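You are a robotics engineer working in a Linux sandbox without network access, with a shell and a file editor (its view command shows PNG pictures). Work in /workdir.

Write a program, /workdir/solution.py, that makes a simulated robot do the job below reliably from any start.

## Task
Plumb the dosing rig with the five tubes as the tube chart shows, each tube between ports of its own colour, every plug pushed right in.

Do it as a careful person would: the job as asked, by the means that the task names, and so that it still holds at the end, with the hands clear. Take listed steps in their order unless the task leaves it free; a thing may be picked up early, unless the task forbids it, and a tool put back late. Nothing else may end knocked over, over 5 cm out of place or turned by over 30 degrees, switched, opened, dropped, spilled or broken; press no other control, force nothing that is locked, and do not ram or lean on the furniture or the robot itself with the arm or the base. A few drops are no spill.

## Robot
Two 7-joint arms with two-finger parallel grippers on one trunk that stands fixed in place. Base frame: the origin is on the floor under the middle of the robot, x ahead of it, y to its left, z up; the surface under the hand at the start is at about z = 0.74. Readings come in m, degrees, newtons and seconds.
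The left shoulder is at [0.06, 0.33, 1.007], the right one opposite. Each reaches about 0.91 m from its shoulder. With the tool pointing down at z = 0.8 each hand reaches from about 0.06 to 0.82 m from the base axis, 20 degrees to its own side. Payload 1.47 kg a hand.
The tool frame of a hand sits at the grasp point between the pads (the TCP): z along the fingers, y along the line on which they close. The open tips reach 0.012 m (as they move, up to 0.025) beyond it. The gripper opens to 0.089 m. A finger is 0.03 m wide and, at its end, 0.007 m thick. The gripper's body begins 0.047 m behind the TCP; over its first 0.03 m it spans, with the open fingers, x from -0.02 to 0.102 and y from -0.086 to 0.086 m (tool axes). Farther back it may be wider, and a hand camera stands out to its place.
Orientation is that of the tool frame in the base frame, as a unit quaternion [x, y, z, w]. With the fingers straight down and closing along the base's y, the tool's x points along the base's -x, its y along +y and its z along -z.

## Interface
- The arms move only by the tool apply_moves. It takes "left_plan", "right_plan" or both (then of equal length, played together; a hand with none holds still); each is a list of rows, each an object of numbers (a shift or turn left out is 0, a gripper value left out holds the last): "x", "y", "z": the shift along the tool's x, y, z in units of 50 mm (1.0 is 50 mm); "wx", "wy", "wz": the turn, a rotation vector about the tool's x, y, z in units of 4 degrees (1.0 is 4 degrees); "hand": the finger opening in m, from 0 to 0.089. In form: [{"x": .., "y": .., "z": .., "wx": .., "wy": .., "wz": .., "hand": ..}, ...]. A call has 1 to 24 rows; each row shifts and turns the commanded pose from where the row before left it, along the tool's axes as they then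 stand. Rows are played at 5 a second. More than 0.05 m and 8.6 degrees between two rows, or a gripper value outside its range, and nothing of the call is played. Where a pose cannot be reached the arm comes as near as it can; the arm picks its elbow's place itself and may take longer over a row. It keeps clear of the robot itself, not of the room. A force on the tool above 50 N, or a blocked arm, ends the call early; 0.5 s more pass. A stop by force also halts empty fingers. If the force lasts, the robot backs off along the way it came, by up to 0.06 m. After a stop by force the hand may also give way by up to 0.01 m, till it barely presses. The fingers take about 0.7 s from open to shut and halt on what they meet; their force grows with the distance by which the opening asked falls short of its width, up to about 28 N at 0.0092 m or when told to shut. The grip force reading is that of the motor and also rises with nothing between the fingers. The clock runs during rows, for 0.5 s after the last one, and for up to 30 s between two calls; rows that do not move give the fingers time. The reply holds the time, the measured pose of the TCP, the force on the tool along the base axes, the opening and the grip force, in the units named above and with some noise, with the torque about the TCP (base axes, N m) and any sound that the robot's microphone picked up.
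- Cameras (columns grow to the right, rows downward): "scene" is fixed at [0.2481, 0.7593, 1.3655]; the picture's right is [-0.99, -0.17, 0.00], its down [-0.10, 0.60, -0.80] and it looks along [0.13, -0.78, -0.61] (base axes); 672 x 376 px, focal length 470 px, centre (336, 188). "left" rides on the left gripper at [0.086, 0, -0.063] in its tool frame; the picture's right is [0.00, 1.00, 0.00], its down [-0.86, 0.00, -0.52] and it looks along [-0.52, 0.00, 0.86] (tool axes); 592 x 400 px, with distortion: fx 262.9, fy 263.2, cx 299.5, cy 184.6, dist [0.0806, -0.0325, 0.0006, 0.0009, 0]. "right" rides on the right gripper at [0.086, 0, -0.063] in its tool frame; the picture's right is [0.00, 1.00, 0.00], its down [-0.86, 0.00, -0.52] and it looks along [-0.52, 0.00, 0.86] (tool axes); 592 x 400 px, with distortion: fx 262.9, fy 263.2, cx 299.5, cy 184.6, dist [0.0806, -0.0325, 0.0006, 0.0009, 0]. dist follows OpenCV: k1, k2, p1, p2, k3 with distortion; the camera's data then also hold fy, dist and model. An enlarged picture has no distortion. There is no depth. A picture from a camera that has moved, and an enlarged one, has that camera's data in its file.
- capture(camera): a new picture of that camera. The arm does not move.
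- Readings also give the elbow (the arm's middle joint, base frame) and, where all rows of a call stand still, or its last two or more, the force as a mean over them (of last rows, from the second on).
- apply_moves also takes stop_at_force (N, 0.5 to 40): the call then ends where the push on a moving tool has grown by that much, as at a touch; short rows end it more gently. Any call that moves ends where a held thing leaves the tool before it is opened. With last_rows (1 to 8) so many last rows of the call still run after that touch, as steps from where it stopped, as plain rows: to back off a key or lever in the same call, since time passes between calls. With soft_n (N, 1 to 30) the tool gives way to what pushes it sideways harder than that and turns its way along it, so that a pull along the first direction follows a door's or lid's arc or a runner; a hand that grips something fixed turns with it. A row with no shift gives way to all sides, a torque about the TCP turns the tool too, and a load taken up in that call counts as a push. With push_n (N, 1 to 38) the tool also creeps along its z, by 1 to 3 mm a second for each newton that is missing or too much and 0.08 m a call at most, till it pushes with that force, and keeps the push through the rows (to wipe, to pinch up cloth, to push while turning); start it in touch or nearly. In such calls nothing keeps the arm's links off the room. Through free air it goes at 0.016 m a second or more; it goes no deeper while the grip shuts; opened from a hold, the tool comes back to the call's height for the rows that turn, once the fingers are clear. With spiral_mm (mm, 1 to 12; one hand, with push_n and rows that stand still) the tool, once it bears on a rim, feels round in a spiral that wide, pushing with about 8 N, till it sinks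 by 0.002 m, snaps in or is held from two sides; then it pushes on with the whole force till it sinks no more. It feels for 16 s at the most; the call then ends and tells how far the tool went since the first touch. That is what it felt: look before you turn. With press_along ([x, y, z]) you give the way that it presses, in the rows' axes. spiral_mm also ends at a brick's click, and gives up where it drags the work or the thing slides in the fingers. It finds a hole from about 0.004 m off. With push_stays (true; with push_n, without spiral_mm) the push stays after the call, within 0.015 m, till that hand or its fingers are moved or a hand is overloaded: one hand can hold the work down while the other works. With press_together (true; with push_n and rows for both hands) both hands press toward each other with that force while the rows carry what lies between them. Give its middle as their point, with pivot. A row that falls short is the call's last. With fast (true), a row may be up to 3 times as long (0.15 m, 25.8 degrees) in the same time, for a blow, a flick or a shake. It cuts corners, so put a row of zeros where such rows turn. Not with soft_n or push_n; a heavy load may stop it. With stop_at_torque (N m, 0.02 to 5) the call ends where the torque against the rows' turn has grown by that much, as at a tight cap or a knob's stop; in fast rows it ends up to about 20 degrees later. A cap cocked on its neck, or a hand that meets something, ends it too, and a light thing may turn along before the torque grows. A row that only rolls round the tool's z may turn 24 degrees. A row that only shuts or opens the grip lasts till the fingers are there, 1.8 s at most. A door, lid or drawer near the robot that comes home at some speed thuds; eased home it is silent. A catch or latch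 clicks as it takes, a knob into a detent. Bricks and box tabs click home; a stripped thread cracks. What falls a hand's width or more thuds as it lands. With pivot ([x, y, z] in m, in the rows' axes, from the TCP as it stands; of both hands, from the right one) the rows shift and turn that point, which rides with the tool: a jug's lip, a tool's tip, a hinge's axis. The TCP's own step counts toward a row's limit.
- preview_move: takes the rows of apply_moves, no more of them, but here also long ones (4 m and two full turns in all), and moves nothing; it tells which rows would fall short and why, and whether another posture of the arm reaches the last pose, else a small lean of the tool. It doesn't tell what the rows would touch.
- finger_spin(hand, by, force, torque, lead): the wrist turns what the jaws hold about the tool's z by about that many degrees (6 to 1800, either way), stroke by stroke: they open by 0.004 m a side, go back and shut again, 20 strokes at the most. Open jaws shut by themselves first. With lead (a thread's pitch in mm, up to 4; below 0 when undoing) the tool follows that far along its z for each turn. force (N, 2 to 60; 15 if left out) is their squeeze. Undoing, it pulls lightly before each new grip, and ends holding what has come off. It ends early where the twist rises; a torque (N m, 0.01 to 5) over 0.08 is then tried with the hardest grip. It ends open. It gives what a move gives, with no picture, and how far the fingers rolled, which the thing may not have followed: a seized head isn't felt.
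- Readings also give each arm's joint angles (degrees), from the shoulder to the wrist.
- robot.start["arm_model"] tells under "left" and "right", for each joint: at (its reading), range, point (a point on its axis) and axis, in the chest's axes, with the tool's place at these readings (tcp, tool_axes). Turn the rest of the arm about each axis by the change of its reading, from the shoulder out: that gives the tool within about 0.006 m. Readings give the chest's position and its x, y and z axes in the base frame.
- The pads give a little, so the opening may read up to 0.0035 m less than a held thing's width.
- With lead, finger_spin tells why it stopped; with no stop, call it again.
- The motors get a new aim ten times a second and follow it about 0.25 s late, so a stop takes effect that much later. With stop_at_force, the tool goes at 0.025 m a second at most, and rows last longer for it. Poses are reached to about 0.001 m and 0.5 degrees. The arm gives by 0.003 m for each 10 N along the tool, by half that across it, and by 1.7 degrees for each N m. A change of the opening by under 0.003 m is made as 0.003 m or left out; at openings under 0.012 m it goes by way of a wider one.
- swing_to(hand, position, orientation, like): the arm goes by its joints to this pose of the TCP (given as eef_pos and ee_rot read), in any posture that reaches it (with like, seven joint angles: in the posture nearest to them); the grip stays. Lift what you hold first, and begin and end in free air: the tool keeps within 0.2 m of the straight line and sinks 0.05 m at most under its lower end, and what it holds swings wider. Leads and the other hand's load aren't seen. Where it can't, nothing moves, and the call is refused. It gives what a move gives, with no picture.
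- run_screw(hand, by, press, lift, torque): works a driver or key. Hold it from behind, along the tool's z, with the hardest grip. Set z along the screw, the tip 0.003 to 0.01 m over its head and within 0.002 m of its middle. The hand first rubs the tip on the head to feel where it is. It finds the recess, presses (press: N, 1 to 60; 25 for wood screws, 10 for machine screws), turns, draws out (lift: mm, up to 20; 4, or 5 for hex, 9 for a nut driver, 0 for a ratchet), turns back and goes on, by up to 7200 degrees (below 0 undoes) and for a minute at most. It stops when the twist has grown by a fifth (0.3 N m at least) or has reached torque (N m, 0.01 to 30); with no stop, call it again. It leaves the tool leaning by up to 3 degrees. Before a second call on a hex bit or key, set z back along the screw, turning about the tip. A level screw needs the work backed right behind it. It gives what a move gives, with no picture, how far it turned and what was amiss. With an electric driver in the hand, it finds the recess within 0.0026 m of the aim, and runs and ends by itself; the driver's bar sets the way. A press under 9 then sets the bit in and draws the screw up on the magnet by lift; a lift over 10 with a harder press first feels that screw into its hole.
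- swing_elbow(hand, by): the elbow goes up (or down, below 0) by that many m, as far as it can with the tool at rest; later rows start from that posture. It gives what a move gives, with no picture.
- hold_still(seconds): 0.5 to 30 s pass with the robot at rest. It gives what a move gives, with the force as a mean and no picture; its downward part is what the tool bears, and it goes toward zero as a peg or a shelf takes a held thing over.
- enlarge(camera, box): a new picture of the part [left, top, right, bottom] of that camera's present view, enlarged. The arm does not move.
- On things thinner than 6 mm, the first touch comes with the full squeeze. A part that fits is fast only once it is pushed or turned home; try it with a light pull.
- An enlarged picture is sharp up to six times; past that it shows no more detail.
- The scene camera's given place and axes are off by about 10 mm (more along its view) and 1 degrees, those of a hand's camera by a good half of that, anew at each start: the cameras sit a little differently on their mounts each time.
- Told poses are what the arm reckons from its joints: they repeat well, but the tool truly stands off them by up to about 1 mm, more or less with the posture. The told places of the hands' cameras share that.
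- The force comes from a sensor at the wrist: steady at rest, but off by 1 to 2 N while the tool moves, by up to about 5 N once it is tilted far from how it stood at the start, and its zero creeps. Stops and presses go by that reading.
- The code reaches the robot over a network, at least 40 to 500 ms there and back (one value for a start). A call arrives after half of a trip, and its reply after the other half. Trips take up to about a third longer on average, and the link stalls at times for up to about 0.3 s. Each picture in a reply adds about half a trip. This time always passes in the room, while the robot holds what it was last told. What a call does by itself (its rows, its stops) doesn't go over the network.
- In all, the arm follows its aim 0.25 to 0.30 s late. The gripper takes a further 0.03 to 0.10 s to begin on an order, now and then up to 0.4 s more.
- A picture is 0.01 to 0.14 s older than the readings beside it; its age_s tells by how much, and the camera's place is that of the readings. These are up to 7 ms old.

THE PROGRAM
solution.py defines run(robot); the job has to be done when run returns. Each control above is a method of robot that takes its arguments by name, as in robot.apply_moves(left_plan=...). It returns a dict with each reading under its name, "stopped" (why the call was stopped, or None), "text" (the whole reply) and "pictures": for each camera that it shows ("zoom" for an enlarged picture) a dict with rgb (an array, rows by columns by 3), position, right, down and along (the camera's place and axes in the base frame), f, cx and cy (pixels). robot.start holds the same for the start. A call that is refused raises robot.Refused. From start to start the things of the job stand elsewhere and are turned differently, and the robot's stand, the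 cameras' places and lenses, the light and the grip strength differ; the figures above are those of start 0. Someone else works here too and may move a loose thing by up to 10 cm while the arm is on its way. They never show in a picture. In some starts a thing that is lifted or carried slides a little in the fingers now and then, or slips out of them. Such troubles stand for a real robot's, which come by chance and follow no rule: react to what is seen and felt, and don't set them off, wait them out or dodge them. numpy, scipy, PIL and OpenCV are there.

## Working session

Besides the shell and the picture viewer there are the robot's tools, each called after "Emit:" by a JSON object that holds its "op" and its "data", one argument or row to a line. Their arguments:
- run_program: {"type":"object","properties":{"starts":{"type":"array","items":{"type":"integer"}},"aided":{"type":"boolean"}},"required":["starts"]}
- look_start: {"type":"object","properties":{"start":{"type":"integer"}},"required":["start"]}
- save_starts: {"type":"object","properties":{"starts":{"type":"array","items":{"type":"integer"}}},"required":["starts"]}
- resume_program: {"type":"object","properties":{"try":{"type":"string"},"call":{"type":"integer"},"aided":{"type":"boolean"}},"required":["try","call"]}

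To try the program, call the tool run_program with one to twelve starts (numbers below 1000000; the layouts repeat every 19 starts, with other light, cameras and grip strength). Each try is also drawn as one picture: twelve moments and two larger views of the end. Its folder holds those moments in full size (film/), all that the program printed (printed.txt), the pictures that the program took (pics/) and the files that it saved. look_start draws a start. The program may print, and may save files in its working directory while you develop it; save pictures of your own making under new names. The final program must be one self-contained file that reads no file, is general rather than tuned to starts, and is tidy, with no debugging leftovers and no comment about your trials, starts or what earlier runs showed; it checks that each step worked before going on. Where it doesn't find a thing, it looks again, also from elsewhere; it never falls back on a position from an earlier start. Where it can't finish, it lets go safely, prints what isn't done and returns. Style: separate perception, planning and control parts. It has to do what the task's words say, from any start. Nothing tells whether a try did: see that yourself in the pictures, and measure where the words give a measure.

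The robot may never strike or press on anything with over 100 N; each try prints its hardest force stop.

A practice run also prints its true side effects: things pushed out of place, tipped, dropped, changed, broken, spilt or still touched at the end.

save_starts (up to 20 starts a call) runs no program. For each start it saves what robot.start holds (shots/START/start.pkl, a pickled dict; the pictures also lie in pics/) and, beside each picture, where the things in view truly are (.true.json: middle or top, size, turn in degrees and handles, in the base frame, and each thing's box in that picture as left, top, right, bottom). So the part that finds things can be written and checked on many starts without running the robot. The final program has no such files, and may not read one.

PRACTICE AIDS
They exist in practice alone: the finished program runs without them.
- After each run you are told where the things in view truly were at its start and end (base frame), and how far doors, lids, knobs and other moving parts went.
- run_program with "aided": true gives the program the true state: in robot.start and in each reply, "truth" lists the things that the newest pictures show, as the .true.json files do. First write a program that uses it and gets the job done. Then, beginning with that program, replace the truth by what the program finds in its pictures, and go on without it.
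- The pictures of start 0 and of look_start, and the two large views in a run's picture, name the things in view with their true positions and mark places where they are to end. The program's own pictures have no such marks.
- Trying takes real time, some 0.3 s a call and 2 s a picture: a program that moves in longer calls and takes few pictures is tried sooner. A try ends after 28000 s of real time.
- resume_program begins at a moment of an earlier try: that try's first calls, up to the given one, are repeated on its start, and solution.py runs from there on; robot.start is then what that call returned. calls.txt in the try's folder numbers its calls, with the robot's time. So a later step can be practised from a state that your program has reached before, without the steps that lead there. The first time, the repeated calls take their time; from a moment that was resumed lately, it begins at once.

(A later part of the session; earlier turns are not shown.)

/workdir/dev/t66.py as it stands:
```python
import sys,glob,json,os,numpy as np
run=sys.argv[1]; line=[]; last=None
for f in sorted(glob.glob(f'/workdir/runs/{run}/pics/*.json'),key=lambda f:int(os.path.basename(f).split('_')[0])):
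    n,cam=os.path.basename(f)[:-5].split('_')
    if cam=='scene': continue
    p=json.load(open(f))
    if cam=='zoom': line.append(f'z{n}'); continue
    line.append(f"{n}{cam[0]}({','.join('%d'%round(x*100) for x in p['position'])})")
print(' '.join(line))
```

Emit:
{"op": "run_program", "data": {
  "starts": [10000,10001,10002,10003,10004,10005,10006,10007,10008,10009,10010,10011]
}}

```text
start 10000: the program ran to its end; ended at 1752 s after 824 calls; force stops 0; side effects: none; picture: runs/045_start10000/film.png
truly, at the start (base frame, m): green tube middle [0.243, 0.06, 0.743]; green tube plug middle [0.237, 0.217, 0.747], turned -178.0 degrees; green tube plug middle [0.251, -0.097, 0.747], turned 3.0 degrees; blue tube middle [0.276, -0.118, 0.743]; blue tube plug middle [0.278, 0.039, 0.747], turned 175.0 degrees; blue tube plug middle [0.275, -0.275, 0.747], turned 6.0 degrees; green tube middle [0.371, 0.091, 0.743]; green tube plug middle [0.333, 0.243, 0.748], turned -171.0 degrees; green tube plug middle [0.404, -0.063, 0.748], turned 14.0 degrees; blue tube middle [0.352, -0.112, 0.743]; blue tube plug middle [0.349, 0.045, 0.747], turned 177.0 degrees; blue tube plug middle [0.356, -0.269, 0.747], turned 6.0 degrees; yellow tube middle [0.418, -0.089, 0.743]; yellow tube plug middle [0.4, 0.067, 0.747], turned -177.0 degrees; yellow tube plug middle [0.433, -0.245, 0.747], turned 9.0 degrees; white felt pad middle [0.43, -0.58, 0.755], turned -87.0 degrees
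truly, at the end (base frame, m): green tube middle [0.481, 0.087, 0.89]; green tube plug middle [0.48, 0.155, 0.816], turned 73.0 degrees; green tube plug middle [0.478, 0.008, 0.806], turned -147.0 degrees; blue tube middle [0.492, -0.179, 0.881]; blue tube plug middle [0.478, -0.118, 0.806], turned -40.0 degrees; blue tube plug middle [0.492, -0.215, 0.79], turned 154.0 degrees; green tube middle [0.488, -0.132, 0.883]; green tube plug middle [0.478, -0.076, 0.806], turned -12.0 degrees; green tube plug middle [0.492, -0.175, 0.79], turned 146.0 degrees; blue tube middle [0.488, 0.023, 0.894]; blue tube plug middle [0.48, 0.08, 0.816], turned -9.0 degrees; blue tube plug middle [0.478, -0.034, 0.806], turned -152.0 degrees; yellow tube middle [0.486, -0.282, 0.889]; yellow tube plug middle [0.484, -0.345, 0.83], turned -52.0 degrees; yellow tube plug middle [0.492, -0.255, 0.79], turned -113.0 degrees; pressure bar middle [0.28, -0.745, 0.754], turned -88.0 degrees
setback: stopped in row 3 (left hand): the arm was blocked (arm near the other arm); the commanded pose is now the measured one
setback: the green plug does not show between the fingers
setback: the fingers did not get down beside the yellow plug
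setback: the fingers did not get down beside the yellow plug
the plug was not put back: the right arm fell short
setback: the right arm fell short
setback: no free route for the right arm
setback: the right arm fell short
all ten plugs are home

start 10001: the program ran to its end; ended at 1111 s after 553 calls; force stops 0; side effects: none; picture: runs/045_start10001/film.png
truly, at the start (base frame, m): green tube middle [0.347, 0.147, 0.743]; green tube plug middle [0.351, 0.304, 0.747], turned 178.0 degrees; green tube plug middle [0.344, -0.01, 0.747], turned -1.0 degrees; blue tube middle [0.318, -0.096, 0.743]; blue tube plug middle [0.315, 0.061, 0.747], turned 176.0 degrees; blue tube plug middle [0.322, -0.253, 0.747], turned 8.0 degrees; green tube middle [0.392, -0.045, 0.743]; green tube plug middle [0.371, 0.111, 0.747], turned -173.0 degrees; green tube plug middle [0.415, -0.2, 0.747], turned 9.0 degrees; blue tube middle [0.448, -0.116, 0.743]; blue tube plug middle [0.443, 0.041, 0.747], turned 178.0 degrees; blue tube plug middle [0.454, -0.273, 0.747], turned 7.0 degrees; yellow tube middle [0.512, 0.127, 0.743]; yellow tube plug middle [0.527, 0.283, 0.747], turned 168.0 degrees; yellow tube plug middle [0.497, -0.029, 0.747], turned -1.0 degrees; red carpet specimen middle [0.455, -0.53, 0.757], turned -88.0 degrees
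truly, at the end (base frame, m): green tube middle [0.585, 0.124, 0.89]; green tube plug middle [0.58, 0.205, 0.816], turned -25.0 degrees; green tube plug middle [0.578, 0.058, 0.806], turned 91.0 degrees; blue tube middle [0.585, -0.128, 0.881]; blue tube plug middle [0.578, -0.068, 0.806], turned -4.0 degrees; blue tube plug middle [0.592, -0.165, 0.79], turned 120.0 degrees; green tube middle [0.589, -0.07, 0.882]; green tube plug middle [0.577, -0.026, 0.806], turned 74.0 degrees; green tube plug middle [0.592, -0.125, 0.79], turned -145.0 degrees; blue tube middle [0.584, 0.075, 0.895]; blue tube plug middle [0.58, 0.13, 0.816], turned 38.0 degrees; blue tube plug middle [0.578, 0.016, 0.806], turned -141.0 degrees; yellow tube middle [0.591, -0.229, 0.89]; yellow tube plug middle [0.592, -0.205, 0.79], turned 8.0 degrees; yellow tube plug middle [0.584, -0.295, 0.83], turned -133.0 degrees; pressure bar middle [0.38, -0.695, 0.754], turned -88.0 degrees
all ten plugs are home

start 10002: the program ran to its end; ended at 1223 s after 580 calls; force stops 0; side effects: none; picture: runs/045_start10002/film.png
truly, at the start (base frame, m): green tube middle [0.279, 0.134, 0.743]; green tube plug middle [0.291, 0.29, 0.747], turned 174.0 degrees; green tube plug middle [0.267, -0.023, 0.747], turned -3.0 degrees; blue tube middle [0.372, -0.01, 0.743]; blue tube plug middle [0.296, 0.127, 0.747], turned 33.0 degrees; blue tube plug middle [0.436, -0.153, 0.747], turned -159.0 degrees; green tube middle [0.359, 0.036, 0.748]; green tube plug middle [0.409, 0.185, 0.748], turned -21.0 degrees; green tube plug middle [0.298, -0.108, 0.748], turned 159.0 degrees; blue tube middle [0.394, -0.113, 0.745]; blue tube plug middle [0.416, 0.042, 0.747], turned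 169.0 degrees; blue tube plug middle [0.392, -0.27, 0.747], turned 1.0 degrees; yellow tube middle [0.453, 0.12, 0.743]; yellow tube plug middle [0.464, 0.276, 0.747], turned 168.0 degrees; yellow tube plug middle [0.442, -0.037, 0.747], turned 1.0 degrees; purple carpet specimen middle [0.41, 0.475, 0.745], turned -92.0 degrees
truly, at the end (base frame, m): green tube middle [0.538, -0.032, 0.883]; green tube plug middle [0.528, 0.024, 0.806], turned -27.0 degrees; green tube plug middle [0.542, -0.075, 0.79], turned 151.0 degrees; blue tube middle [0.543, -0.063, 0.882]; blue tube plug middle [0.528, -0.018, 0.806], turned 72.0 degrees; blue tube plug middle [0.542, -0.115, 0.79], turned -151.0 degrees; green tube middle [0.53, 0.181, 0.889]; green tube plug middle [0.53, 0.255, 0.816], turned 156.0 degrees; green tube plug middle [0.528, 0.108, 0.806], turned 79.0 degrees; blue tube middle [0.532, 0.124, 0.895]; blue tube plug middle [0.53, 0.18, 0.816], turned -42.0 degrees; blue tube plug middle [0.528, 0.066, 0.806], turned -97.0 degrees; yellow tube middle [0.544, -0.181, 0.89]; yellow tube plug middle [0.542, -0.155, 0.79], turned 43.0 degrees; yellow tube plug middle [0.534, -0.245, 0.83], turned -175.0 degrees; pressure bar middle [0.33, -0.645, 0.754], turned -88.0 degrees
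all ten plugs are home

start 10003: the program ran to its end; ended at 1510 s after 616 calls; force stops 0; side effects: none; picture: runs/045_start10003/film.png
truly, at the start (base frame, m): green tube middle [0.414, 0.028, 0.744]; green tube plug middle [0.39, 0.183, 0.747], turned -176.0 degrees; green tube plug middle [0.461, -0.121, 0.747], turned 20.0 degrees; blue tube middle [0.422, -0.078, 0.744]; blue tube plug middle [0.453, 0.071, 0.752], turned 66.0 degrees; blue tube plug middle [0.447, -0.23, 0.747], turned -162.0 degrees; green tube middle [0.452, 0.12, 0.743]; green tube plug middle [0.429, 0.275, 0.747], turned 179.0 degrees; green tube plug middle [0.476, -0.035, 0.747], turned 18.0 degrees; blue tube middle [0.497, -0.045, 0.743]; blue tube plug middle [0.501, 0.112, 0.747], turned 174.0 degrees; blue tube plug middle [0.495, -0.202, 0.747], turned 5.0 degrees; yellow tube middle [0.551, 0.143, 0.743]; yellow tube plug middle [0.56, 0.3, 0.747], turned 170.0 degrees; yellow tube plug middle [0.542, -0.014, 0.747], turned 1.0 degrees
truly, at the end (base frame, m): green tube middle [0.634, 0.235, 0.891]; green tube plug middle [0.63, 0.305, 0.816], turned -31.0 degrees; green tube plug middle [0.628, 0.158, 0.806], turned -104.0 degrees; blue tube middle [0.632, 0.174, 0.895]; blue tube plug middle [0.63, 0.23, 0.816], turned 23.0 degrees; blue tube plug middle [0.628, 0.116, 0.806], turned -158.0 degrees; green tube middle [0.637, 0.017, 0.882]; green tube plug middle [0.628, 0.074, 0.806], turned -16.0 degrees; green tube plug middle [0.642, -0.025, 0.79], turned 132.0 degrees; blue tube middle [0.639, -0.029, 0.881]; blue tube plug middle [0.628, 0.032, 0.806], turned -28.0 degrees; blue tube plug middle [0.642, -0.065, 0.79], turned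 139.0 degrees; yellow tube middle [0.64, -0.129, 0.89]; yellow tube plug middle [0.642, -0.105, 0.79], turned 14.0 degrees; yellow tube plug middle [0.634, -0.195, 0.83], turned -163.0 degrees
setback: the green plug is not where it was seen
all ten plugs are home

start 10004: the program ran to its end; ended at 1382 s after 576 calls; force stops 0; side effects: none; picture: runs/045_start10004/film.png
truly, at the start (base frame, m): green tube middle [0.324, 0.116, 0.743]; green tube plug middle [0.314, 0.272, 0.747], turned -176.0 degrees; green tube plug middle [0.337, -0.041, 0.747], turned 5.0 degrees; blue tube middle [0.374, -0.032, 0.743]; blue tube plug middle [0.382, 0.125, 0.747], turned 172.0 degrees; blue tube plug middle [0.366, -0.189, 0.747], turned 4.0 degrees; green tube middle [0.403, 0.159, 0.743]; green tube plug middle [0.407, 0.316, 0.747], turned 178.0 degrees; green tube plug middle [0.402, 0.002, 0.747], turned 0.0 degrees; blue tube middle [0.452, 0.023, 0.743]; blue tube plug middle [0.435, 0.179, 0.747], turned -178.0 degrees; blue tube plug middle [0.47, -0.133, 0.747], turned 12.0 degrees; yellow tube middle [0.494, 0.186, 0.743]; yellow tube plug middle [0.517, 0.341, 0.747], turned 164.0 degrees; yellow tube plug middle [0.471, 0.031, 0.747], turned -4.0 degrees
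truly, at the end (base frame, m): green tube middle [0.586, 0.237, 0.89]; green tube plug middle [0.58, 0.305, 0.816], turned 8.0 degrees; green tube plug middle [0.578, 0.158, 0.806], turned -121.0 degrees; blue tube middle [0.587, -0.029, 0.881]; blue tube plug middle [0.578, 0.032, 0.806], turned -20.0 degrees; blue tube plug middle [0.592, -0.065, 0.79], turned 118.0 degrees; green tube middle [0.591, 0.018, 0.882]; green tube plug middle [0.578, 0.074, 0.806], turned -20.0 degrees; green tube plug middle [0.592, -0.025, 0.79], turned 132.0 degrees; blue tube middle [0.586, 0.176, 0.894]; blue tube plug middle [0.58, 0.23, 0.816], turned 34.0 degrees; blue tube plug middle [0.578, 0.116, 0.806], turned -129.0 degrees; yellow tube middle [0.594, -0.13, 0.89]; yellow tube plug middle [0.592, -0.105, 0.79], turned 13.0 degrees; yellow tube plug middle [0.584, -0.195, 0.83], turned -166.0 degrees; hold-down frame middle [0.363, 0.54, 0.744], turned -89.0 degrees
all ten plugs are home

start 10005: the program ran to its end; ended at 1088 s after 571 calls; force stops 0; side effects: none; picture: runs/045_start10005/film.png
truly, at the start (base frame, m): green tube middle [0.395, 0.121, 0.743]; green tube plug middle [0.413, 0.277, 0.747], turned 173.0 degrees; green tube plug middle [0.379, -0.035, 0.747], turned -6.0 degrees; blue tube middle [0.401, 0.027, 0.743]; blue tube plug middle [0.414, 0.184, 0.747], turned 170.0 degrees; blue tube plug middle [0.388, -0.129, 0.747], turned 2.0 degrees; green tube middle [0.452, 0.112, 0.743]; green tube plug middle [0.45, 0.269, 0.747], turned -180.0 degrees; green tube plug middle [0.455, -0.045, 0.747], turned 2.0 degrees; blue tube middle [0.515, 0.007, 0.743]; blue tube plug middle [0.486, 0.161, 0.747], turned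 -173.0 degrees; blue tube plug middle [0.544, -0.147, 0.747], turned 15.0 degrees; yellow tube middle [0.536, 0.195, 0.743]; yellow tube plug middle [0.514, 0.351, 0.747], turned -179.0 degrees; yellow tube plug middle [0.558, 0.04, 0.747], turned 12.0 degrees; red carpet specimen middle [0.505, -0.43, 0.757], turned -88.0 degrees
truly, at the end (base frame, m): green tube middle [0.63, 0.228, 0.891]; green tube plug middle [0.63, 0.305, 0.816], turned -28.0 degrees; green tube plug middle [0.627, 0.158, 0.806], turned 147.0 degrees; blue tube middle [0.633, 0.175, 0.894]; blue tube plug middle [0.63, 0.23, 0.816], turned 56.0 degrees; blue tube plug middle [0.628, 0.116, 0.806], turned -168.0 degrees; green tube middle [0.634, 0.017, 0.882]; green tube plug middle [0.628, 0.074, 0.806], turned -36.0 degrees; green tube plug middle [0.641, -0.025, 0.79], turned 131.0 degrees; blue tube middle [0.637, -0.028, 0.881]; blue tube plug middle [0.628, 0.032, 0.806], turned -27.0 degrees; blue tube plug middle [0.642, -0.065, 0.79], turned 137.0 degrees; yellow tube middle [0.643, -0.129, 0.89]; yellow tube plug middle [0.642, -0.105, 0.79], turned 17.0 degrees; yellow tube plug middle [0.634, -0.195, 0.83], turned -153.0 degrees
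all ten plugs are home

start 10006: the program ran to its end; ended at 1114 s after 556 calls; force stops 0; side effects: none; picture: runs/045_start10006/film.png
truly, at the start (base frame, m): green tube middle [0.239, 0.269, 0.743]; green tube plug middle [0.251, 0.426, 0.747], turned 176.0 degrees; green tube plug middle [0.23, 0.112, 0.747], turned -3.0 degrees; blue tube middle [0.312, -0.059, 0.743]; blue tube plug middle [0.282, 0.095, 0.747], turned -163.0 degrees; blue tube plug middle [0.318, -0.215, 0.747], turned -2.0 degrees; green tube middle [0.343, 0.163, 0.743]; green tube plug middle [0.348, 0.32, 0.747], turned 177.0 degrees; green tube plug middle [0.335, 0.006, 0.747], turned -5.0 degrees; blue tube middle [0.357, 0.068, 0.743]; blue tube plug middle [0.36, 0.225, 0.747], turned 174.0 degrees; blue tube plug middle [0.354, -0.089, 0.747], turned 6.0 degrees; yellow tube middle [0.39, 0.205, 0.743]; yellow tube plug middle [0.383, 0.362, 0.747], turned 176.0 degrees; yellow tube plug middle [0.398, 0.048, 0.747], turned 7.0 degrees; tube chart middle [0.697, 0.011, 0.873], turned -97.0 degrees
truly, at the end (base frame, m): green tube middle [0.486, 0.285, 0.89]; green tube plug middle [0.48, 0.355, 0.816], turned -23.0 degrees; green tube plug middle [0.478, 0.208, 0.806], turned -136.0 degrees; blue tube middle [0.482, 0.215, 0.894]; blue tube plug middle [0.48, 0.28, 0.816], turned -45.0 degrees; blue tube plug middle [0.478, 0.166, 0.806], turned 172.0 degrees; green tube middle [0.489, 0.067, 0.882]; green tube plug middle [0.491, 0.025, 0.79], turned 118.0 degrees; blue tube middle [0.493, 0.039, 0.882]; blue tube plug middle [0.478, 0.082, 0.806], turned 96.0 degrees; blue tube plug middle [0.492, -0.015, 0.79], turned -144.0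 degrees; yellow tube middle [0.495, -0.096, 0.893]; yellow tube plug middle [0.492, -0.055, 0.79], turned -11.0 degrees; yellow tube plug middle [0.484, -0.145, 0.83], turned 105.0 degrees; hold-down frame middle [0.263, 0.59, 0.744], turned -89.0 degrees; pressure bar middle [0.28, -0.545, 0.754], turned -88.0 degrees
all ten plugs are home

start 10007: the program ran to its end; ended at 1500 s after 600 calls; force stops 0; side effects: none; picture: runs/045_start10007/film.png
truly, at the start (base frame, m): green tube middle [0.318, 0.019, 0.743]; green tube plug middle [0.313, 0.176, 0.747], turned -179.0 degrees; green tube plug middle [0.324, -0.138, 0.747], turned 3.0 degrees; blue tube middle [0.379, 0.036, 0.743]; blue tube plug middle [0.359, 0.192, 0.747], turned -177.0 degrees; blue tube plug middle [0.399, -0.119, 0.747], turned 14.0 degrees; green tube middle [0.428, 0.143, 0.743]; green tube plug middle [0.45, 0.298, 0.747], turned 172.0 degrees; green tube plug middle [0.408, -0.013, 0.747], turned -7.0 degrees; blue tube middle [0.513, 0.069, 0.743]; blue tube plug middle [0.52, 0.225, 0.747], turned 173.0 degrees; blue tube plug middle [0.505, -0.088, 0.747], turned 7.0 degrees; yellow tube middle [0.507, 0.167, 0.745]; yellow tube plug middle [0.492, 0.323, 0.747], turned -177.0 degrees; yellow tube plug middle [0.533, 0.012, 0.748], turned -4.0 degrees; purple carpet specimen middle [0.46, 0.525, 0.745], turned -92.0 degrees
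truly, at the end (base frame, m): green tube middle [0.583, 0.237, 0.89]; green tube plug middle [0.58, 0.305, 0.816], turned 52.0 degrees; green tube plug middle [0.578, 0.158, 0.806], turned -148.0 degrees; blue tube middle [0.591, -0.014, 0.882]; blue tube plug middle [0.578, 0.032, 0.806], turned 64.0 degrees; blue tube plug middle [0.592, -0.065, 0.79], turned -147.0 degrees; green tube middle [0.591, 0.018, 0.882]; green tube plug middle [0.578, 0.074, 0.806], turned -33.0 degrees; green tube plug middle [0.592, -0.025, 0.79], turned 160.0 degrees; blue tube middle [0.581, 0.175, 0.894]; blue tube plug middle [0.579, 0.23, 0.816], turned 56.0 degrees; blue tube plug middle [0.578, 0.116, 0.806], turned -168.0 degrees; yellow tube middle [0.6, -0.148, 0.892]; yellow tube plug middle [0.592, -0.105, 0.79], turned -30.0 degrees; yellow tube plug middle [0.584, -0.195, 0.83], turned 94.0 degrees; hold-down frame middle [0.363, 0.54, 0.744], turned -89.0 degrees
setback: the fingers did not get down beside the yellow plug
all ten plugs are home

start 10008: the program ran to its end; ended at 1286 s after 616 calls; force stops 0; side effects: none; picture: runs/045_start10008/film.png
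truly, at the start (base frame, m): green tube middle [0.282, 0.049, 0.743]; green tube plug middle [0.297, 0.205, 0.747], turned 174.0 degrees; green tube plug middle [0.27, -0.108, 0.747], turned -4.0 degrees; blue tube middle [0.272, -0.07, 0.75]; blue tube plug middle [0.33, 0.072, 0.747], turned -35.0 degrees; blue tube plug middle [0.265, -0.224, 0.747], turned -170.0 degrees; green tube middle [0.377, 0.099, 0.743]; green tube plug middle [0.397, 0.255, 0.747], turned 172.0 degrees; green tube plug middle [0.359, -0.057, 0.747], turned -6.0 degrees; blue tube middle [0.282, 0.004, 0.747]; blue tube plug middle [0.336, 0.15, 0.748], turned -21.0 degrees; blue tube plug middle [0.202, -0.12, 0.717], turned -142.0 degrees; yellow tube middle [0.446, 0.084, 0.743]; yellow tube plug middle [0.44, 0.241, 0.747], turned 175.0 degrees; yellow tube plug middle [0.453, -0.073, 0.747], turned 6.0 degrees; tube chart middle [0.748, 0.034, 0.873], turned -101.0 degrees
truly, at the end (base frame, m): green tube middle [0.531, 0.127, 0.891]; green tube plug middle [0.53, 0.205, 0.816], turned -19.0 degrees; green tube plug middle [0.527, 0.058, 0.806], turned 127.0 degrees; blue tube middle [0.537, -0.129, 0.881]; blue tube plug middle [0.528, -0.068, 0.806], turned -12.0 degrees; blue tube plug middle [0.542, -0.165, 0.79], turned 114.0 degrees; green tube middle [0.539, -0.068, 0.882]; green tube plug middle [0.527, -0.026, 0.806], turned 81.0 degrees; green tube plug middle [0.542, -0.125, 0.79], turned -149.0 degrees; blue tube middle [0.535, 0.065, 0.894]; blue tube plug middle [0.53, 0.13, 0.816], turned -46.0 degrees; blue tube plug middle [0.528, 0.016, 0.806], turned -143.0 degrees; yellow tube middle [0.538, -0.23, 0.89]; yellow tube plug middle [0.534, -0.295, 0.83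], turned 53.0 degrees; yellow tube plug middle [0.542, -0.205, 0.79], turned -172.0 degrees; pressure bar middle [0.33, -0.695, 0.754], turned -88.0 degrees
all ten plugs are home

start 10009: the program ran to its end; ended at 1139 s after 589 calls; force stops 0; side effects: none; picture: runs/045_start10009/film.png
truly, at the start (base frame, m): green tube middle [0.306, 0.008, 0.743]; green tube plug middle [0.34, 0.161, 0.747], turned 165.0 degrees; green tube plug middle [0.277, -0.146, 0.747], turned -11.0 degrees; blue tube middle [0.432, -0.003, 0.743]; blue tube plug middle [0.421, 0.153, 0.747], turned 177.0 degrees; blue tube plug middle [0.443, -0.16, 0.747], turned 8.0 degrees; green tube middle [0.389, 0.099, 0.743]; green tube plug middle [0.405, 0.255, 0.747], turned 173.0 degrees; green tube plug middle [0.374, -0.057, 0.747], turned -4.0 degrees; blue tube middle [0.352, -0.075, 0.743]; blue tube plug middle [0.357, 0.082, 0.747], turned 174.0 degrees; blue tube plug middle [0.364, -0.231, 0.747], turned 7.0 degrees; yellow tube middle [0.447, 0.083, 0.745]; yellow tube plug middle [0.461, 0.239, 0.747], turned -5.0 degrees; yellow tube plug middle [0.42, -0.072, 0.748], turned -177.0 degrees; purple carpet specimen middle [0.41, 0.475, 0.745], turned -92.0 degrees
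truly, at the end (base frame, m): green tube middle [0.538, -0.034, 0.883]; green tube plug middle [0.528, 0.024, 0.806], turned -45.0 degrees; green tube plug middle [0.542, -0.075, 0.79], turned 167.0 degrees; blue tube middle [0.532, 0.124, 0.895]; blue tube plug middle [0.53, 0.18, 0.816], turned 42.0 degrees; blue tube plug middle [0.528, 0.066, 0.807], turned -159.0 degrees; green tube middle [0.534, 0.187, 0.89]; green tube plug middle [0.53, 0.255, 0.816], turned 28.0 degrees; green tube plug middle [0.528, 0.108, 0.806], turned -140.0 degrees; blue tube middle [0.538, -0.065, 0.883]; blue tube plug middle [0.528, -0.018, 0.806], turned 56.0 degrees; blue tube plug middle [0.542, -0.115, 0.79], turned -152.0 degrees; yellow tube middle [0.542, -0.181, 0.89]; yellow tube plug middle [0.542, -0.155, 0.79], turned 68.0 degrees; yellow tube plug middle [0.534, -0.245, 0.83], turned -176.0 degrees; pressure bar middle [0.33, -0.645, 0.754], turned -88.0 degrees
all ten plugs are home

start 10010: the program ran to its end; ended at 1254 s after 569 calls; force stops 0; side effects: none; picture: runs/045_start10010/film.png
truly, at the start (base frame, m): green tube middle [0.299, 0.042, 0.743]; green tube plug middle [0.298, 0.199, 0.747], turned 180.0 degrees; green tube plug middle [0.301, -0.115, 0.747], turned 1.0 degrees; blue tube middle [0.382, -0.043, 0.743]; blue tube plug middle [0.394, 0.113, 0.747], turned 170.0 degrees; blue tube plug middle [0.373, -0.2, 0.747], turned 43.0 degrees; green tube middle [0.446, -0.056, 0.743]; green tube plug middle [0.472, 0.099, 0.747], turned 164.0 degrees; green tube plug middle [0.428, -0.211, 0.747], turned 0.0 degrees; blue tube middle [0.39, -0.128, 0.743]; blue tube plug middle [0.398, 0.029, 0.747], turned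 178.0 degrees; blue tube plug middle [0.381, -0.284, 0.747], turned -3.0 degrees; yellow tube middle [0.455, 0.016, 0.745]; yellow tube plug middle [0.453, 0.172, 0.747], turned 175.0 degrees; yellow tube plug middle [0.497, -0.133, 0.747], turned 24.0 degrees; red carpet specimen middle [0.405, -0.53, 0.757], turned -88.0 degrees
truly, at the end (base frame, m): green tube middle [0.532, 0.136, 0.89]; green tube plug middle [0.53, 0.205, 0.816], turned 62.0 degrees; green tube plug middle [0.528, 0.058, 0.806], turned -158.0 degrees; blue tube middle [0.534, 0.063, 0.893]; blue tube plug middle [0.53, 0.13, 0.816], turned -15.0 degrees; blue tube plug middle [0.528, 0.016, 0.806], turned 137.0 degrees; green tube middle [0.534, -0.073, 0.882]; green tube plug middle [0.528, -0.026, 0.806], turned 60.0 degrees; green tube plug middle [0.542, -0.125, 0.79], turned -160.0 degrees; blue tube middle [0.542, -0.129, 0.881]; blue tube plug middle [0.528, -0.068, 0.806], turned -39.0 degrees; blue tube plug middle [0.542, -0.165, 0.79], turned 119.0 degrees; yellow tube middle [0.539, -0.23, 0.89]; yellow tube plug middle [0.534, -0.295, 0.83], turned 54.0 degrees; yellow tube plug middle [0.542, -0.205, 0.79], turned 179.0 degrees; pressure bar middle [0.33, -0.695, 0.754], turned -88.0 degrees
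all ten plugs are home

start 10011: the program ran to its end; ended at 1205 s after 568 calls; force stops 0; side effects: none; picture: runs/045_start10011/film.png
truly, at the start (base frame, m): green tube middle [0.262, 0.039, 0.743]; green tube plug middle [0.278, 0.195, 0.747], turned 174.0 degrees; green tube plug middle [0.248, -0.117, 0.747], turned -5.0 degrees; blue tube middle [0.281, -0.09, 0.743]; blue tube plug middle [0.291, 0.066, 0.747], turned 172.0 degrees; blue tube plug middle [0.272, -0.247, 0.747], turned 2.0 degrees; green tube middle [0.333, 0.118, 0.743]; green tube plug middle [0.367, 0.271, 0.747], turned 167.0 degrees; green tube plug middle [0.301, -0.036, 0.747], turned -11.0 degrees; blue tube middle [0.367, -0.042, 0.744]; blue tube plug middle [0.393, 0.112, 0.747], turned -17.0 degrees; blue tube plug middle [0.366, -0.198, 0.747], turned -175.0 degrees; yellow tube middle [0.402, 0.112, 0.743]; yellow tube plug middle [0.432, 0.266, 0.747], turned 169.0 degrees; yellow tube plug middle [0.374, -0.042, 0.747], turned -10.0 degrees; tube chart middle [0.697, -0.178, 0.873], turned -95.0 degrees
truly, at the end (base frame, m): green tube middle [0.48, 0.137, 0.89]; green tube plug middle [0.48, 0.205, 0.816], turned 82.0 degrees; green tube plug middle [0.478, 0.058, 0.806], turned -152.0 degrees; blue tube middle [0.489, -0.127, 0.882]; blue tube plug middle [0.478, -0.068, 0.806], turned -21.0 degrees; blue tube plug middle [0.492, -0.165, 0.79], turned 158.0 degrees; green tube middle [0.49, -0.083, 0.882]; green tube plug middle [0.478, -0.026, 0.806], turned -5.0 degrees; green tube plug middle [0.492, -0.125, 0.79], turned 114.0 degrees; blue tube middle [0.486, 0.077, 0.893]; blue tube plug middle [0.48, 0.13, 0.816],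 turned 99.0 degrees; blue tube plug middle [0.478, 0.016, 0.806], turned -171.0 degrees; yellow tube middle [0.488, -0.229, 0.89]; yellow tube plug middle [0.492, -0.205, 0.79], turned -5.0 degrees; yellow tube plug middle [0.484, -0.295, 0.83], turned -123.0 degrees; blue ring weight middle [0.35, 0.585, 0.751], turned -90.0 degrees
all ten plugs are home
```

View /workdir/runs/045_start10006/film.png

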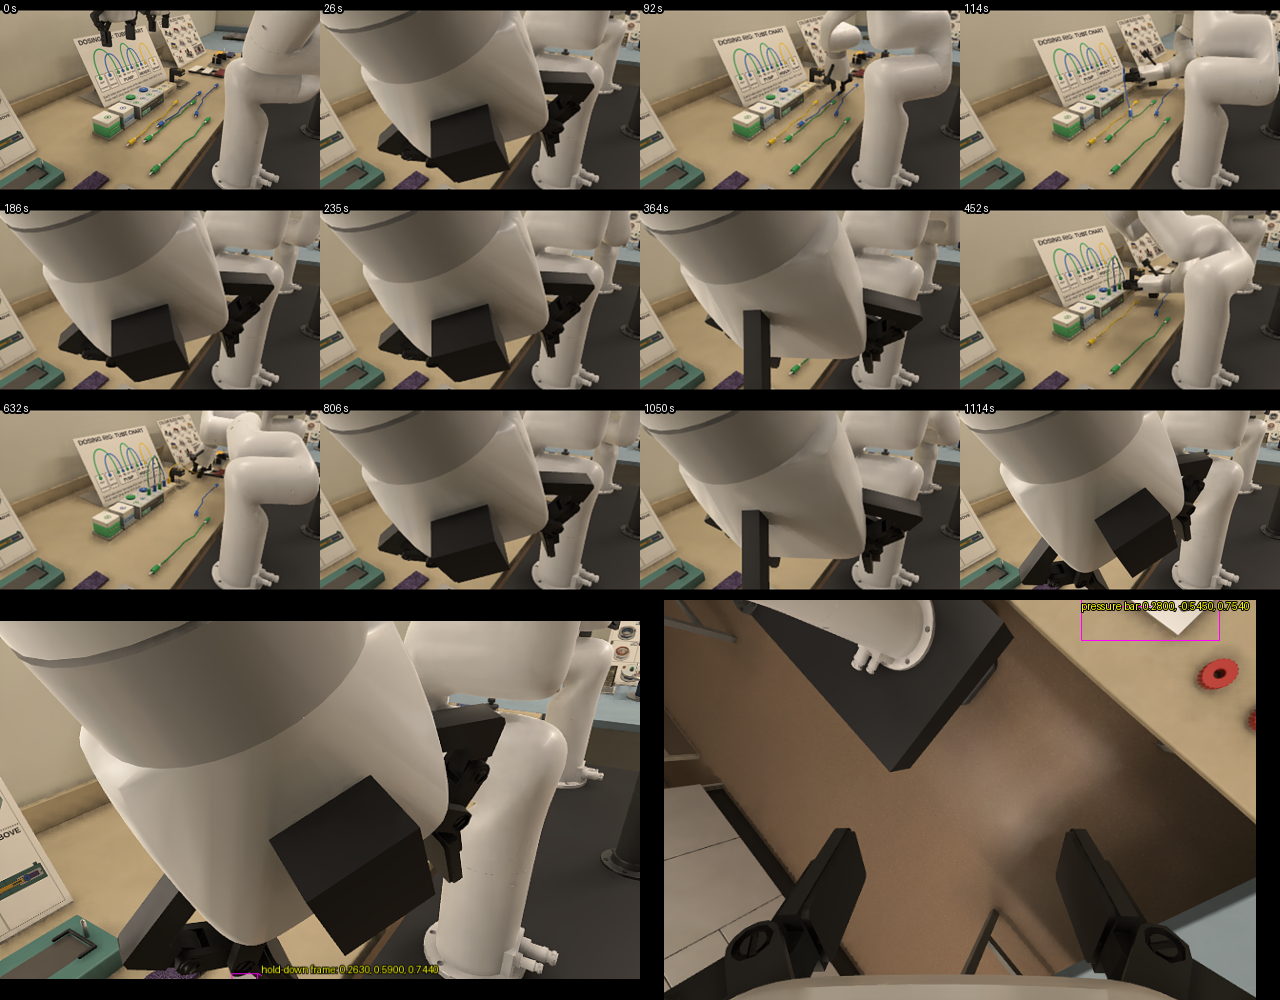

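View /workdir/runs/045_start10000/film.png

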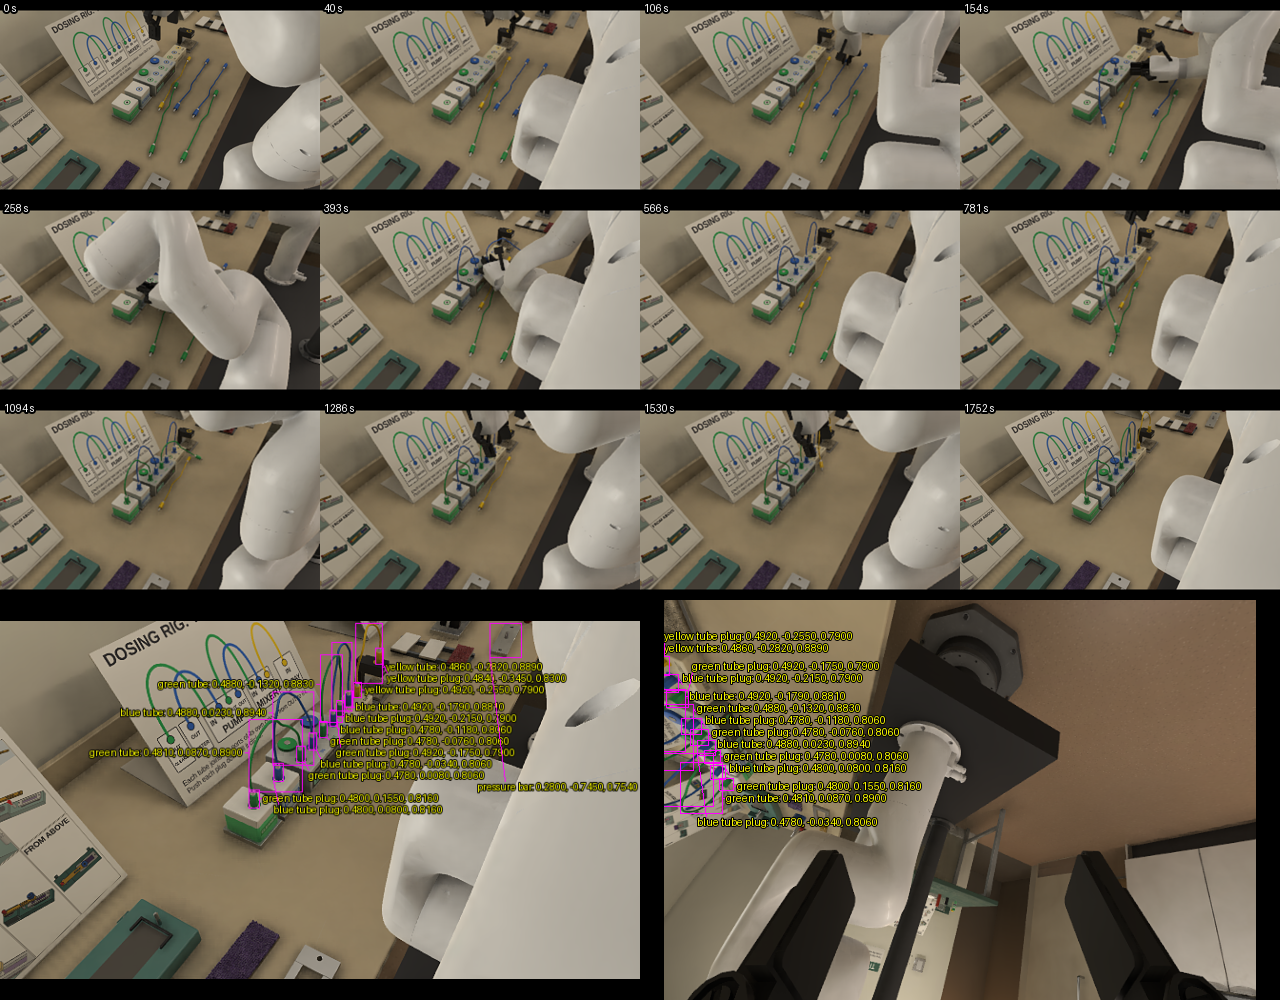

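```bash
cd /workdir; ls runs/045_start10000 runs/045_start10000/film; cat runs/045_start10000/printed.txt; grep -n -i -E "block|stopp|short|refus" runs/045_start10000/calls.txt | head -30; head -5 runs/045_start10000/calls.txt
```

```text
runs/045_start10000:
calls.txt
film
film.png
pics
printed.txt
solution.py

runs/045_start10000/film:
00_0s.png
01_40s.png
02_106s.png
03_154s.png
04_258s.png
05_393s.png
06_566s.png
07_781s.png
08_1094s.png
09_1286s.png
10_1530s.png
11_1752s.png
setback: stopped in row 3 (left hand): the arm was blocked (arm near the other arm); the commanded pose is now the measured one
setback: the green plug does not show between the fingers
setback: the fingers did not get down beside the yellow plug
setback: the fingers did not get down beside the yellow plug
the plug was not put back: the right arm fell short
setback: the right arm fell short
setback: no free route for the right arm
setback: the right arm fell short
all ten plugs are home
1 3.0 s swing_to
2 4.9 s swing_to
3 5.2 s capture
4 8.5 s swing_to
5 8.7 s capture
```

```bash
cd /workdir; python3 dev/t66.py 045_start10006 2>&1 | tail -14; ls runs/045_start10006/pics | tail -12; cat dev/mp.py; cat dev/up.py | head -60
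```

```text
000l(33,33,112) 000r(43,-2,110) 004l(40,20,101) 006l(45,8,100) 009l(50,18,100) 011l(45,30,100) 014l(46,23,112) 016l(29,26,111) 020r(40,0,101) 023r(45,12,100) 025r(50,2,100) 028r(45,-10,100) 030r(46,-3,112) 033r(29,-6,111) z041 z043 z062 z064 z082 089l(46,23,112) 092l(29,26,111) 095r(29,-6,111) 098r(46,-3,112) z104 z106 z117 z119 z136 143r(46,-3,112) 145r(29,-6,111) 149l(29,26,111) 151l(46,23,112) z159 z161 z178 z180 z199 207r(46,-3,112) 209r(29,-6,111) 212l(46,23,112) 215l(28,26,111) z222 z224 z234 z236 z253 260l(46,23,112) 262l(29,26,111) 266r(29,-6,111) 268r(46,-3,112) z275 z277 z295 z297 z314 320l(46,23,112) 322l(28,26,111) 325r(46,-3,112) 328r(29,-6,111) z335 z337 z349 z351 z369 375l(45,23,112) 377l(29,26,111) 380r(29,-6,111) 382r(46,-3,112) z389 z391 z405 z407 z422 428l(46,23,112) 430l(28,26,111) 433r(46,-3,112) 436r(29,-6,111) z442 z444 z452 z454 z469 475l(28,26,111) 477l(45,23,112) 480r(29,-6,111) 483r(46,-3,112) z489 z491 z509 z511 z525 531l(29,26,111) 533l(46,23,112) 537r(46,-3,112) 539r(29,-6,111) z544 z546 z555 z557 z574 580r(46,-3,112) 582r(29,-6,111) 585l(45,23,112) 587l(28,26,111) z589 z590 z591 z593 z594 z595 z601 z602 z603 z605
594_zoom.json
594_zoom.png
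595_zoom.json
595_zoom.png
601_zoom.json
601_zoom.png
602_zoom.json
602_zoom.png
603_zoom.json
603_zoom.png
605_zoom.json
605_zoom.png
import sys,cv2,glob,numpy as np
run=sys.argv[1]; lo,hi=int(sys.argv[2]),int(sys.argv[3]); cols=int(sys.argv[4]) if len(sys.argv)>4 else 3
F=[f for f in sorted(glob.glob(f'/workdir/runs/{run}/pics/*.png')) if lo<=int(f.split('/')[-1][:3])<=hi]
W=1776//cols; H=W*400//592; T=[]
for f in F:
    im=cv2.resize(cv2.imread(f),(W,H),interpolation=cv2.INTER_AREA); cv2.putText(im,f.split('/')[-1][:-4],(4,16),0,0.55,(0,0,255),2); T.append(im)
while len(T)%cols: T.append(np.zeros_like(T[0]))
cv2.imwrite('/workdir/pics/m.png',np.vstack([np.hstack(T[i:i+cols]) for i in range(0,len(T),cols)]))
from ld import *
class Replay:
    def __init__(s,run):
        s.run=run; s.P={}
        for f in sorted(glob.glob(f'/workdir/runs/{run}/pics/*.png')):
            n,cam=os.path.basename(f)[:-4].split('_')
            if cam=='scene': continue
            p=json.load(open(f[:-4]+'.json')); p['rgb']=cv2.imread(f)[:,:,::-1].copy(); s.P[int(n),cam]=p
        s.gains={h:colour_gains(View(s.P[0,h],h,0.0887)) for h in HANDS}
        keys=sorted(s.P); first=[]
        for k in keys:
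            if k[1]=='zoom': break
            first.append(k)
        s.first=first[:14]; s.V=[View(s.P[k],k[1],0.0887,s.gains[k[1]]) for k in s.first]
        s.rig=calibrate(s.V)
        s.arms={h:Arm(start_of(int(run.split('start')[1])%19),h) for h in HANDS}
    def view(s,n,hand=None,opening=0.0887):
        k=next(k for k in s.P if k[0]==n); h=hand or k[1]
        v=View(s.P[k],h,opening,s.gains[h],s.rig.mounts[h])
        for w in s.V:
            if w.hand==h and np.linalg.norm(w.told_position-v.told_position)<0.004 and np.abs(w.told_axes-v.told_axes).max()<0.02: v.set_mount(w.mount)
        return v
    def room(s,ns,gaps):
        r=Room(s.arms); r.rig=s.rig; r.gaps={g:0.0 for g in gaps}; s.views=[s.view(n) for n in ns]
        r.show(survey_plugs(s.views,s.rig,r.gaps)); return r
def show(r):
    for p in r.plugs:
        print(p.colour[:4],r.rig.local(p.centre).round(3),p.axis.round(2),'m%.2f'%p.match,'port',p.port,'->',r.plugs.index(p.partner) if p.partner else None,'' if p.covered is None else np.flatnonzero(p.covered))
```

```bash
cd /workdir; cat src/p4.py
```

```text
# ======================================================================================
# The job
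# ======================================================================================

# Camera stations as (eye, target, the picture's down) in the rig's frame, for the left hand;
# the right hand's are mirrored about the middle of the row.
CALIBRATION_STATIONS = (
    ((-0.08, 0.10, 0.27), (0.02, 0.06, 0.05), (1.0, 0.0, 0.0)),
    ((-0.03, -0.02, 0.26), (-0.02, 0.12, 0.05), (0.0, 1.0, 0.0)),
    ((0.02, 0.08, 0.26), (-0.05, 0.08, 0.05), (-1.0, 0.0, 0.0)),
    ((-0.03, 0.20, 0.26), (-0.02, 0.08, 0.05), (0.0, -1.0, 0.0)),
)
SURVEY_STATIONS = (
    ((-0.02, 0.13, 0.38), (-0.13, 0.13, 0.0), (-1.0, 0.0, 0.0)),
    ((-0.19, 0.16, 0.37), (-0.12, 0.15, 0.0), (1.0, 0.0, 0.0)),
)
SEARCH_STATIONS = (
    ((-0.20, 0.05, 0.25), (-0.10, 0.08, 0.0), (1.0, 0.0, 0.0)),
    ((-0.13, 0.30, 0.33), (-0.10, 0.28, 0.0), (1.0, 0.0, 0.0)),
    ((-0.02, 0.22, 0.35), (-0.05, 0.18, 0.0), (-1.0, 0.0, 0.0)),
)
MOST_STEPS = 30
MOST_REPEATS = 3
PORT_GROUPS = (("left", (0, 1, 2)), ("left", (3, 4, 5)), ("right", (6, 7, 8)), ("right", (9,)))


def tour(hands, hand, stations):
    """(posture, picture) from those of some stations that a hand can get to."""
    rig, stops = hands.room.rig, []
    mirror, middle = np.array([1.0, SIDE[hand], 1.0]), np.array([0.0, -0.04, 0.0])
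    for eye, target, picture_down in stations:
        with tolerating("a view was left out"):
            hands.point_camera(hand, rig.place(middle + mirror * eye), rig.place(middle + mirror * target),
                               rig.direction(mirror * picture_down))
            stops.append((hands.joints(hand), hands.look(hand)))
    return stops


def search_rig(hands):
    """Look along the bench until the rig shows, and return its rough place."""
    for height, x, hand in itertools.product((1.10, 1.04), (0.52, 0.62, 0.42), HANDS):
        with tolerating("a view was left out"):
            hands.point_camera(hand, np.array([x - 0.12, 0.1 * SIDE[hand], height]), np.array([x, 0.0, 0.79]),
                               np.array([1.0, 0.0, 0.0]))
            rig = rough_rig([hands.look(hand)])
            if rig is not None:
                return rig
    raise Setback("the rig is not in sight")


def find_rig(hands):
    """Find the rig, then view it with each hand turned several ways to calibrate the cameras.

    Returns the postures and pictures of the first survey.
    """
    views = [hands.view(hand, hands.robot.start["pictures"][hand]) for hand in HANDS]
    hands.room.rig = rough_rig(views) or search_rig(hands)
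    for _ in range(MOST_REPEATS):
        stops = []
        for hand in HANDS:
            with tolerating("an arm was left where it is"):
                hands.park(other_hand(hand))
            views += [view for _, view in tour(hands, hand, CALIBRATION_STATIONS)]
            stops += tour(hands, hand, SURVEY_STATIONS)
        rig = calibrate(views + [view for _, view in stops])
        if rig is not None:
            hands.room.rig = rig
            return stops
    raise Setback("the ports do not show well enough to calibrate the cameras")


def survey_again(hands, stops):
    """New pictures from the postures of the first survey, whose corrections they take over."""
    views = []
    for hand in sorted(HANDS, key=hands.parked):
        own = [(q, view) for q, view in stops if view.hand == hand]
        for q, first in sorted(own, key=lambda stop: np.abs(stop[0] - hands.joints(hand)).max()):
            with tolerating("a view was left out"):
                hands.park(other_hand(hand))
                hands.travel(hand, q)
                hands.grip(hand, WIDE_OPEN)
                views.append(hands.look(hand))
                views[-1].set_mount(first.mount)
    return views


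def look_at_ports(hands, hand, ports, middle, offset):
    """Check some ports from a camera place that lies by an offset off their middle, in the rig's frame."""
    rig = hands.room.rig
    with tolerating("a view was left out"):
        hands.point_camera(hand, rig.place(middle + offset), rig.place(middle + (-0.02, 0.0, 0.0)),
                           rig.direction((1.0, 0.0, 0.0)))
        for port in ports:
            check_port(hands, hand, port)


def inspect(hands, ports):
    """Look closely at some ports. One that shows no plug gets a look of its own, as a finger may have hidden it."""
    for hand, group in PORT_GROUPS:
        wanted = sorted(set(group) & set(ports))
        if wanted:
            look_at_ports(hands, hand, wanted, PORT_PLACE[wanted].mean(0), (-0.22, 0.0, 0.16))
        for port in wanted:
            if port not in hands.room.gaps:
                look_at_ports(hands, hand, [port], PORT_PLACE[port], (-0.18, 0.02 * SIDE[hand], 0.17))


def take_stock(hands, views):
    """Bring the room up to date from survey pictures, and look further where they leave doubt."""
    room, ports = hands.room, range(len(PORTS))
    room.show(survey_plugs(views, room.rig, room.gaps))
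    noted = set(room.gaps)
    doubtful = [port for port in ports if shows_filled(views, room.rig, port) != (port in noted)]
    inspect(hands, ports if len(noted) == len(PORTS) else doubtful)
    if noted != set(room.gaps):
        room.show(survey_plugs(views, room.rig, room.gaps))
    if len(room.plugs) < len(PORTS) or any(plug.partner is None for plug in room.plugs):
        for hand in sorted(HANDS, key=hands.parked):
            views = views + [view for _, view in tour(hands, hand, SEARCH_STATIONS)]
        room.show(survey_plugs(views, room.rig, room.gaps))


def left_to_do(room):
    """What keeps the rig from being plumbed, in words."""
    empty = [f"{PORT_NAME[port]} has no plug" for port in range(len(PORTS)) if port not in room.gaps]
    proud = [f"the plug in {PORT_NAME[port]} stands out" for port, gap in room.gaps.items() if gap > PROUD]
    return empty + proud + [f"the tube from {PORT_NAME[plug.port]} leads to {PORT_NAME[plug.partner.port]}"
                            for plug in room.plugs if plug.port is not None and misled(plug)]


class Job:
    """The round of looking and acting, with a memory of what has been tried."""

    def __init__(self, hands):
        self.hands, self.room = hands, hands.room
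        self.mishaps = []                       # transfers that went wrong
        self.pressed = []                       # ports whose plug was pressed once more
        self.shifted = False                    # whether a plug has been moved along the bench
        self.removals = 0
        self.idle = 0                           # surveys in a row that showed no step to take

    def next_transfer(self):
        """The next plug to move: first a tube that might fall, last a plug that is only in an awkward place."""
        room, mishaps = self.room, self.mishaps
        return ((None if self.shifted else choose_rescue(room, mishaps)) or choose_parting(room, mishaps)
                or choose_transfer(room, mishaps) or choose_shift(room, mishaps))

    def step(self):
        """Do the most useful thing that is open. Returns False if there is none."""
        for port, gap in self.room.gaps.items():
            if gap > PROUD and self.pressed.count(port) < MOST_REPEATS:
                self.pressed.append(port)
                press_again(self.hands, port)
                return True
        transfer = self.next_transfer()
        if transfer is not None:
            try:
                run_transfer(self.hands, transfer)
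            except Setback:
                self.mishaps.append(transfer)
                raise
            self.shifted |= transfer.port is None
            return True
        removal = choose_removal(self.room) if self.idle and self.removals < MOST_REPEATS else None
        if removal is not None:
            self.removals += 1
            run_removal(self.hands, removal)
        return removal is not None

    def plumb(self):
        """Survey and take the next step, until all is done or fresh surveys show no step any more."""
        stops = find_rig(self.hands)
        take_stock(self.hands, [view for _, view in stops])
        for _ in range(MOST_STEPS):
            if not left_to_do(self.room) or self.idle == MOST_REPEATS:
                return
            try:
                self.idle = 0 if self.step() else self.idle + 1
            except Setback as setback:
                print("setback:", setback)
                self.idle = 0
                if isinstance(setback, Rethink):
                    clear_hands(self.hands)
                    continue
            clear_hands(self.hands)
            take_stock(self.hands, survey_again(self.hands, stops))


def run(robot):
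    hands = Hands(robot)
    try:
        Job(hands).plumb()
    except Exception as trouble:                # whatever ends the job, the hands must let go and clear off
        print(f"the job was given up: {trouble!r}")
    clear_hands(hands)
    for hand in HANDS:
        with tolerating("an arm was left where it is"):
            hands.park(hand)
    undone = left_to_do(hands.room)
    print("not done: " + "; ".join(undone) if undone else "all ten plugs are home")
```

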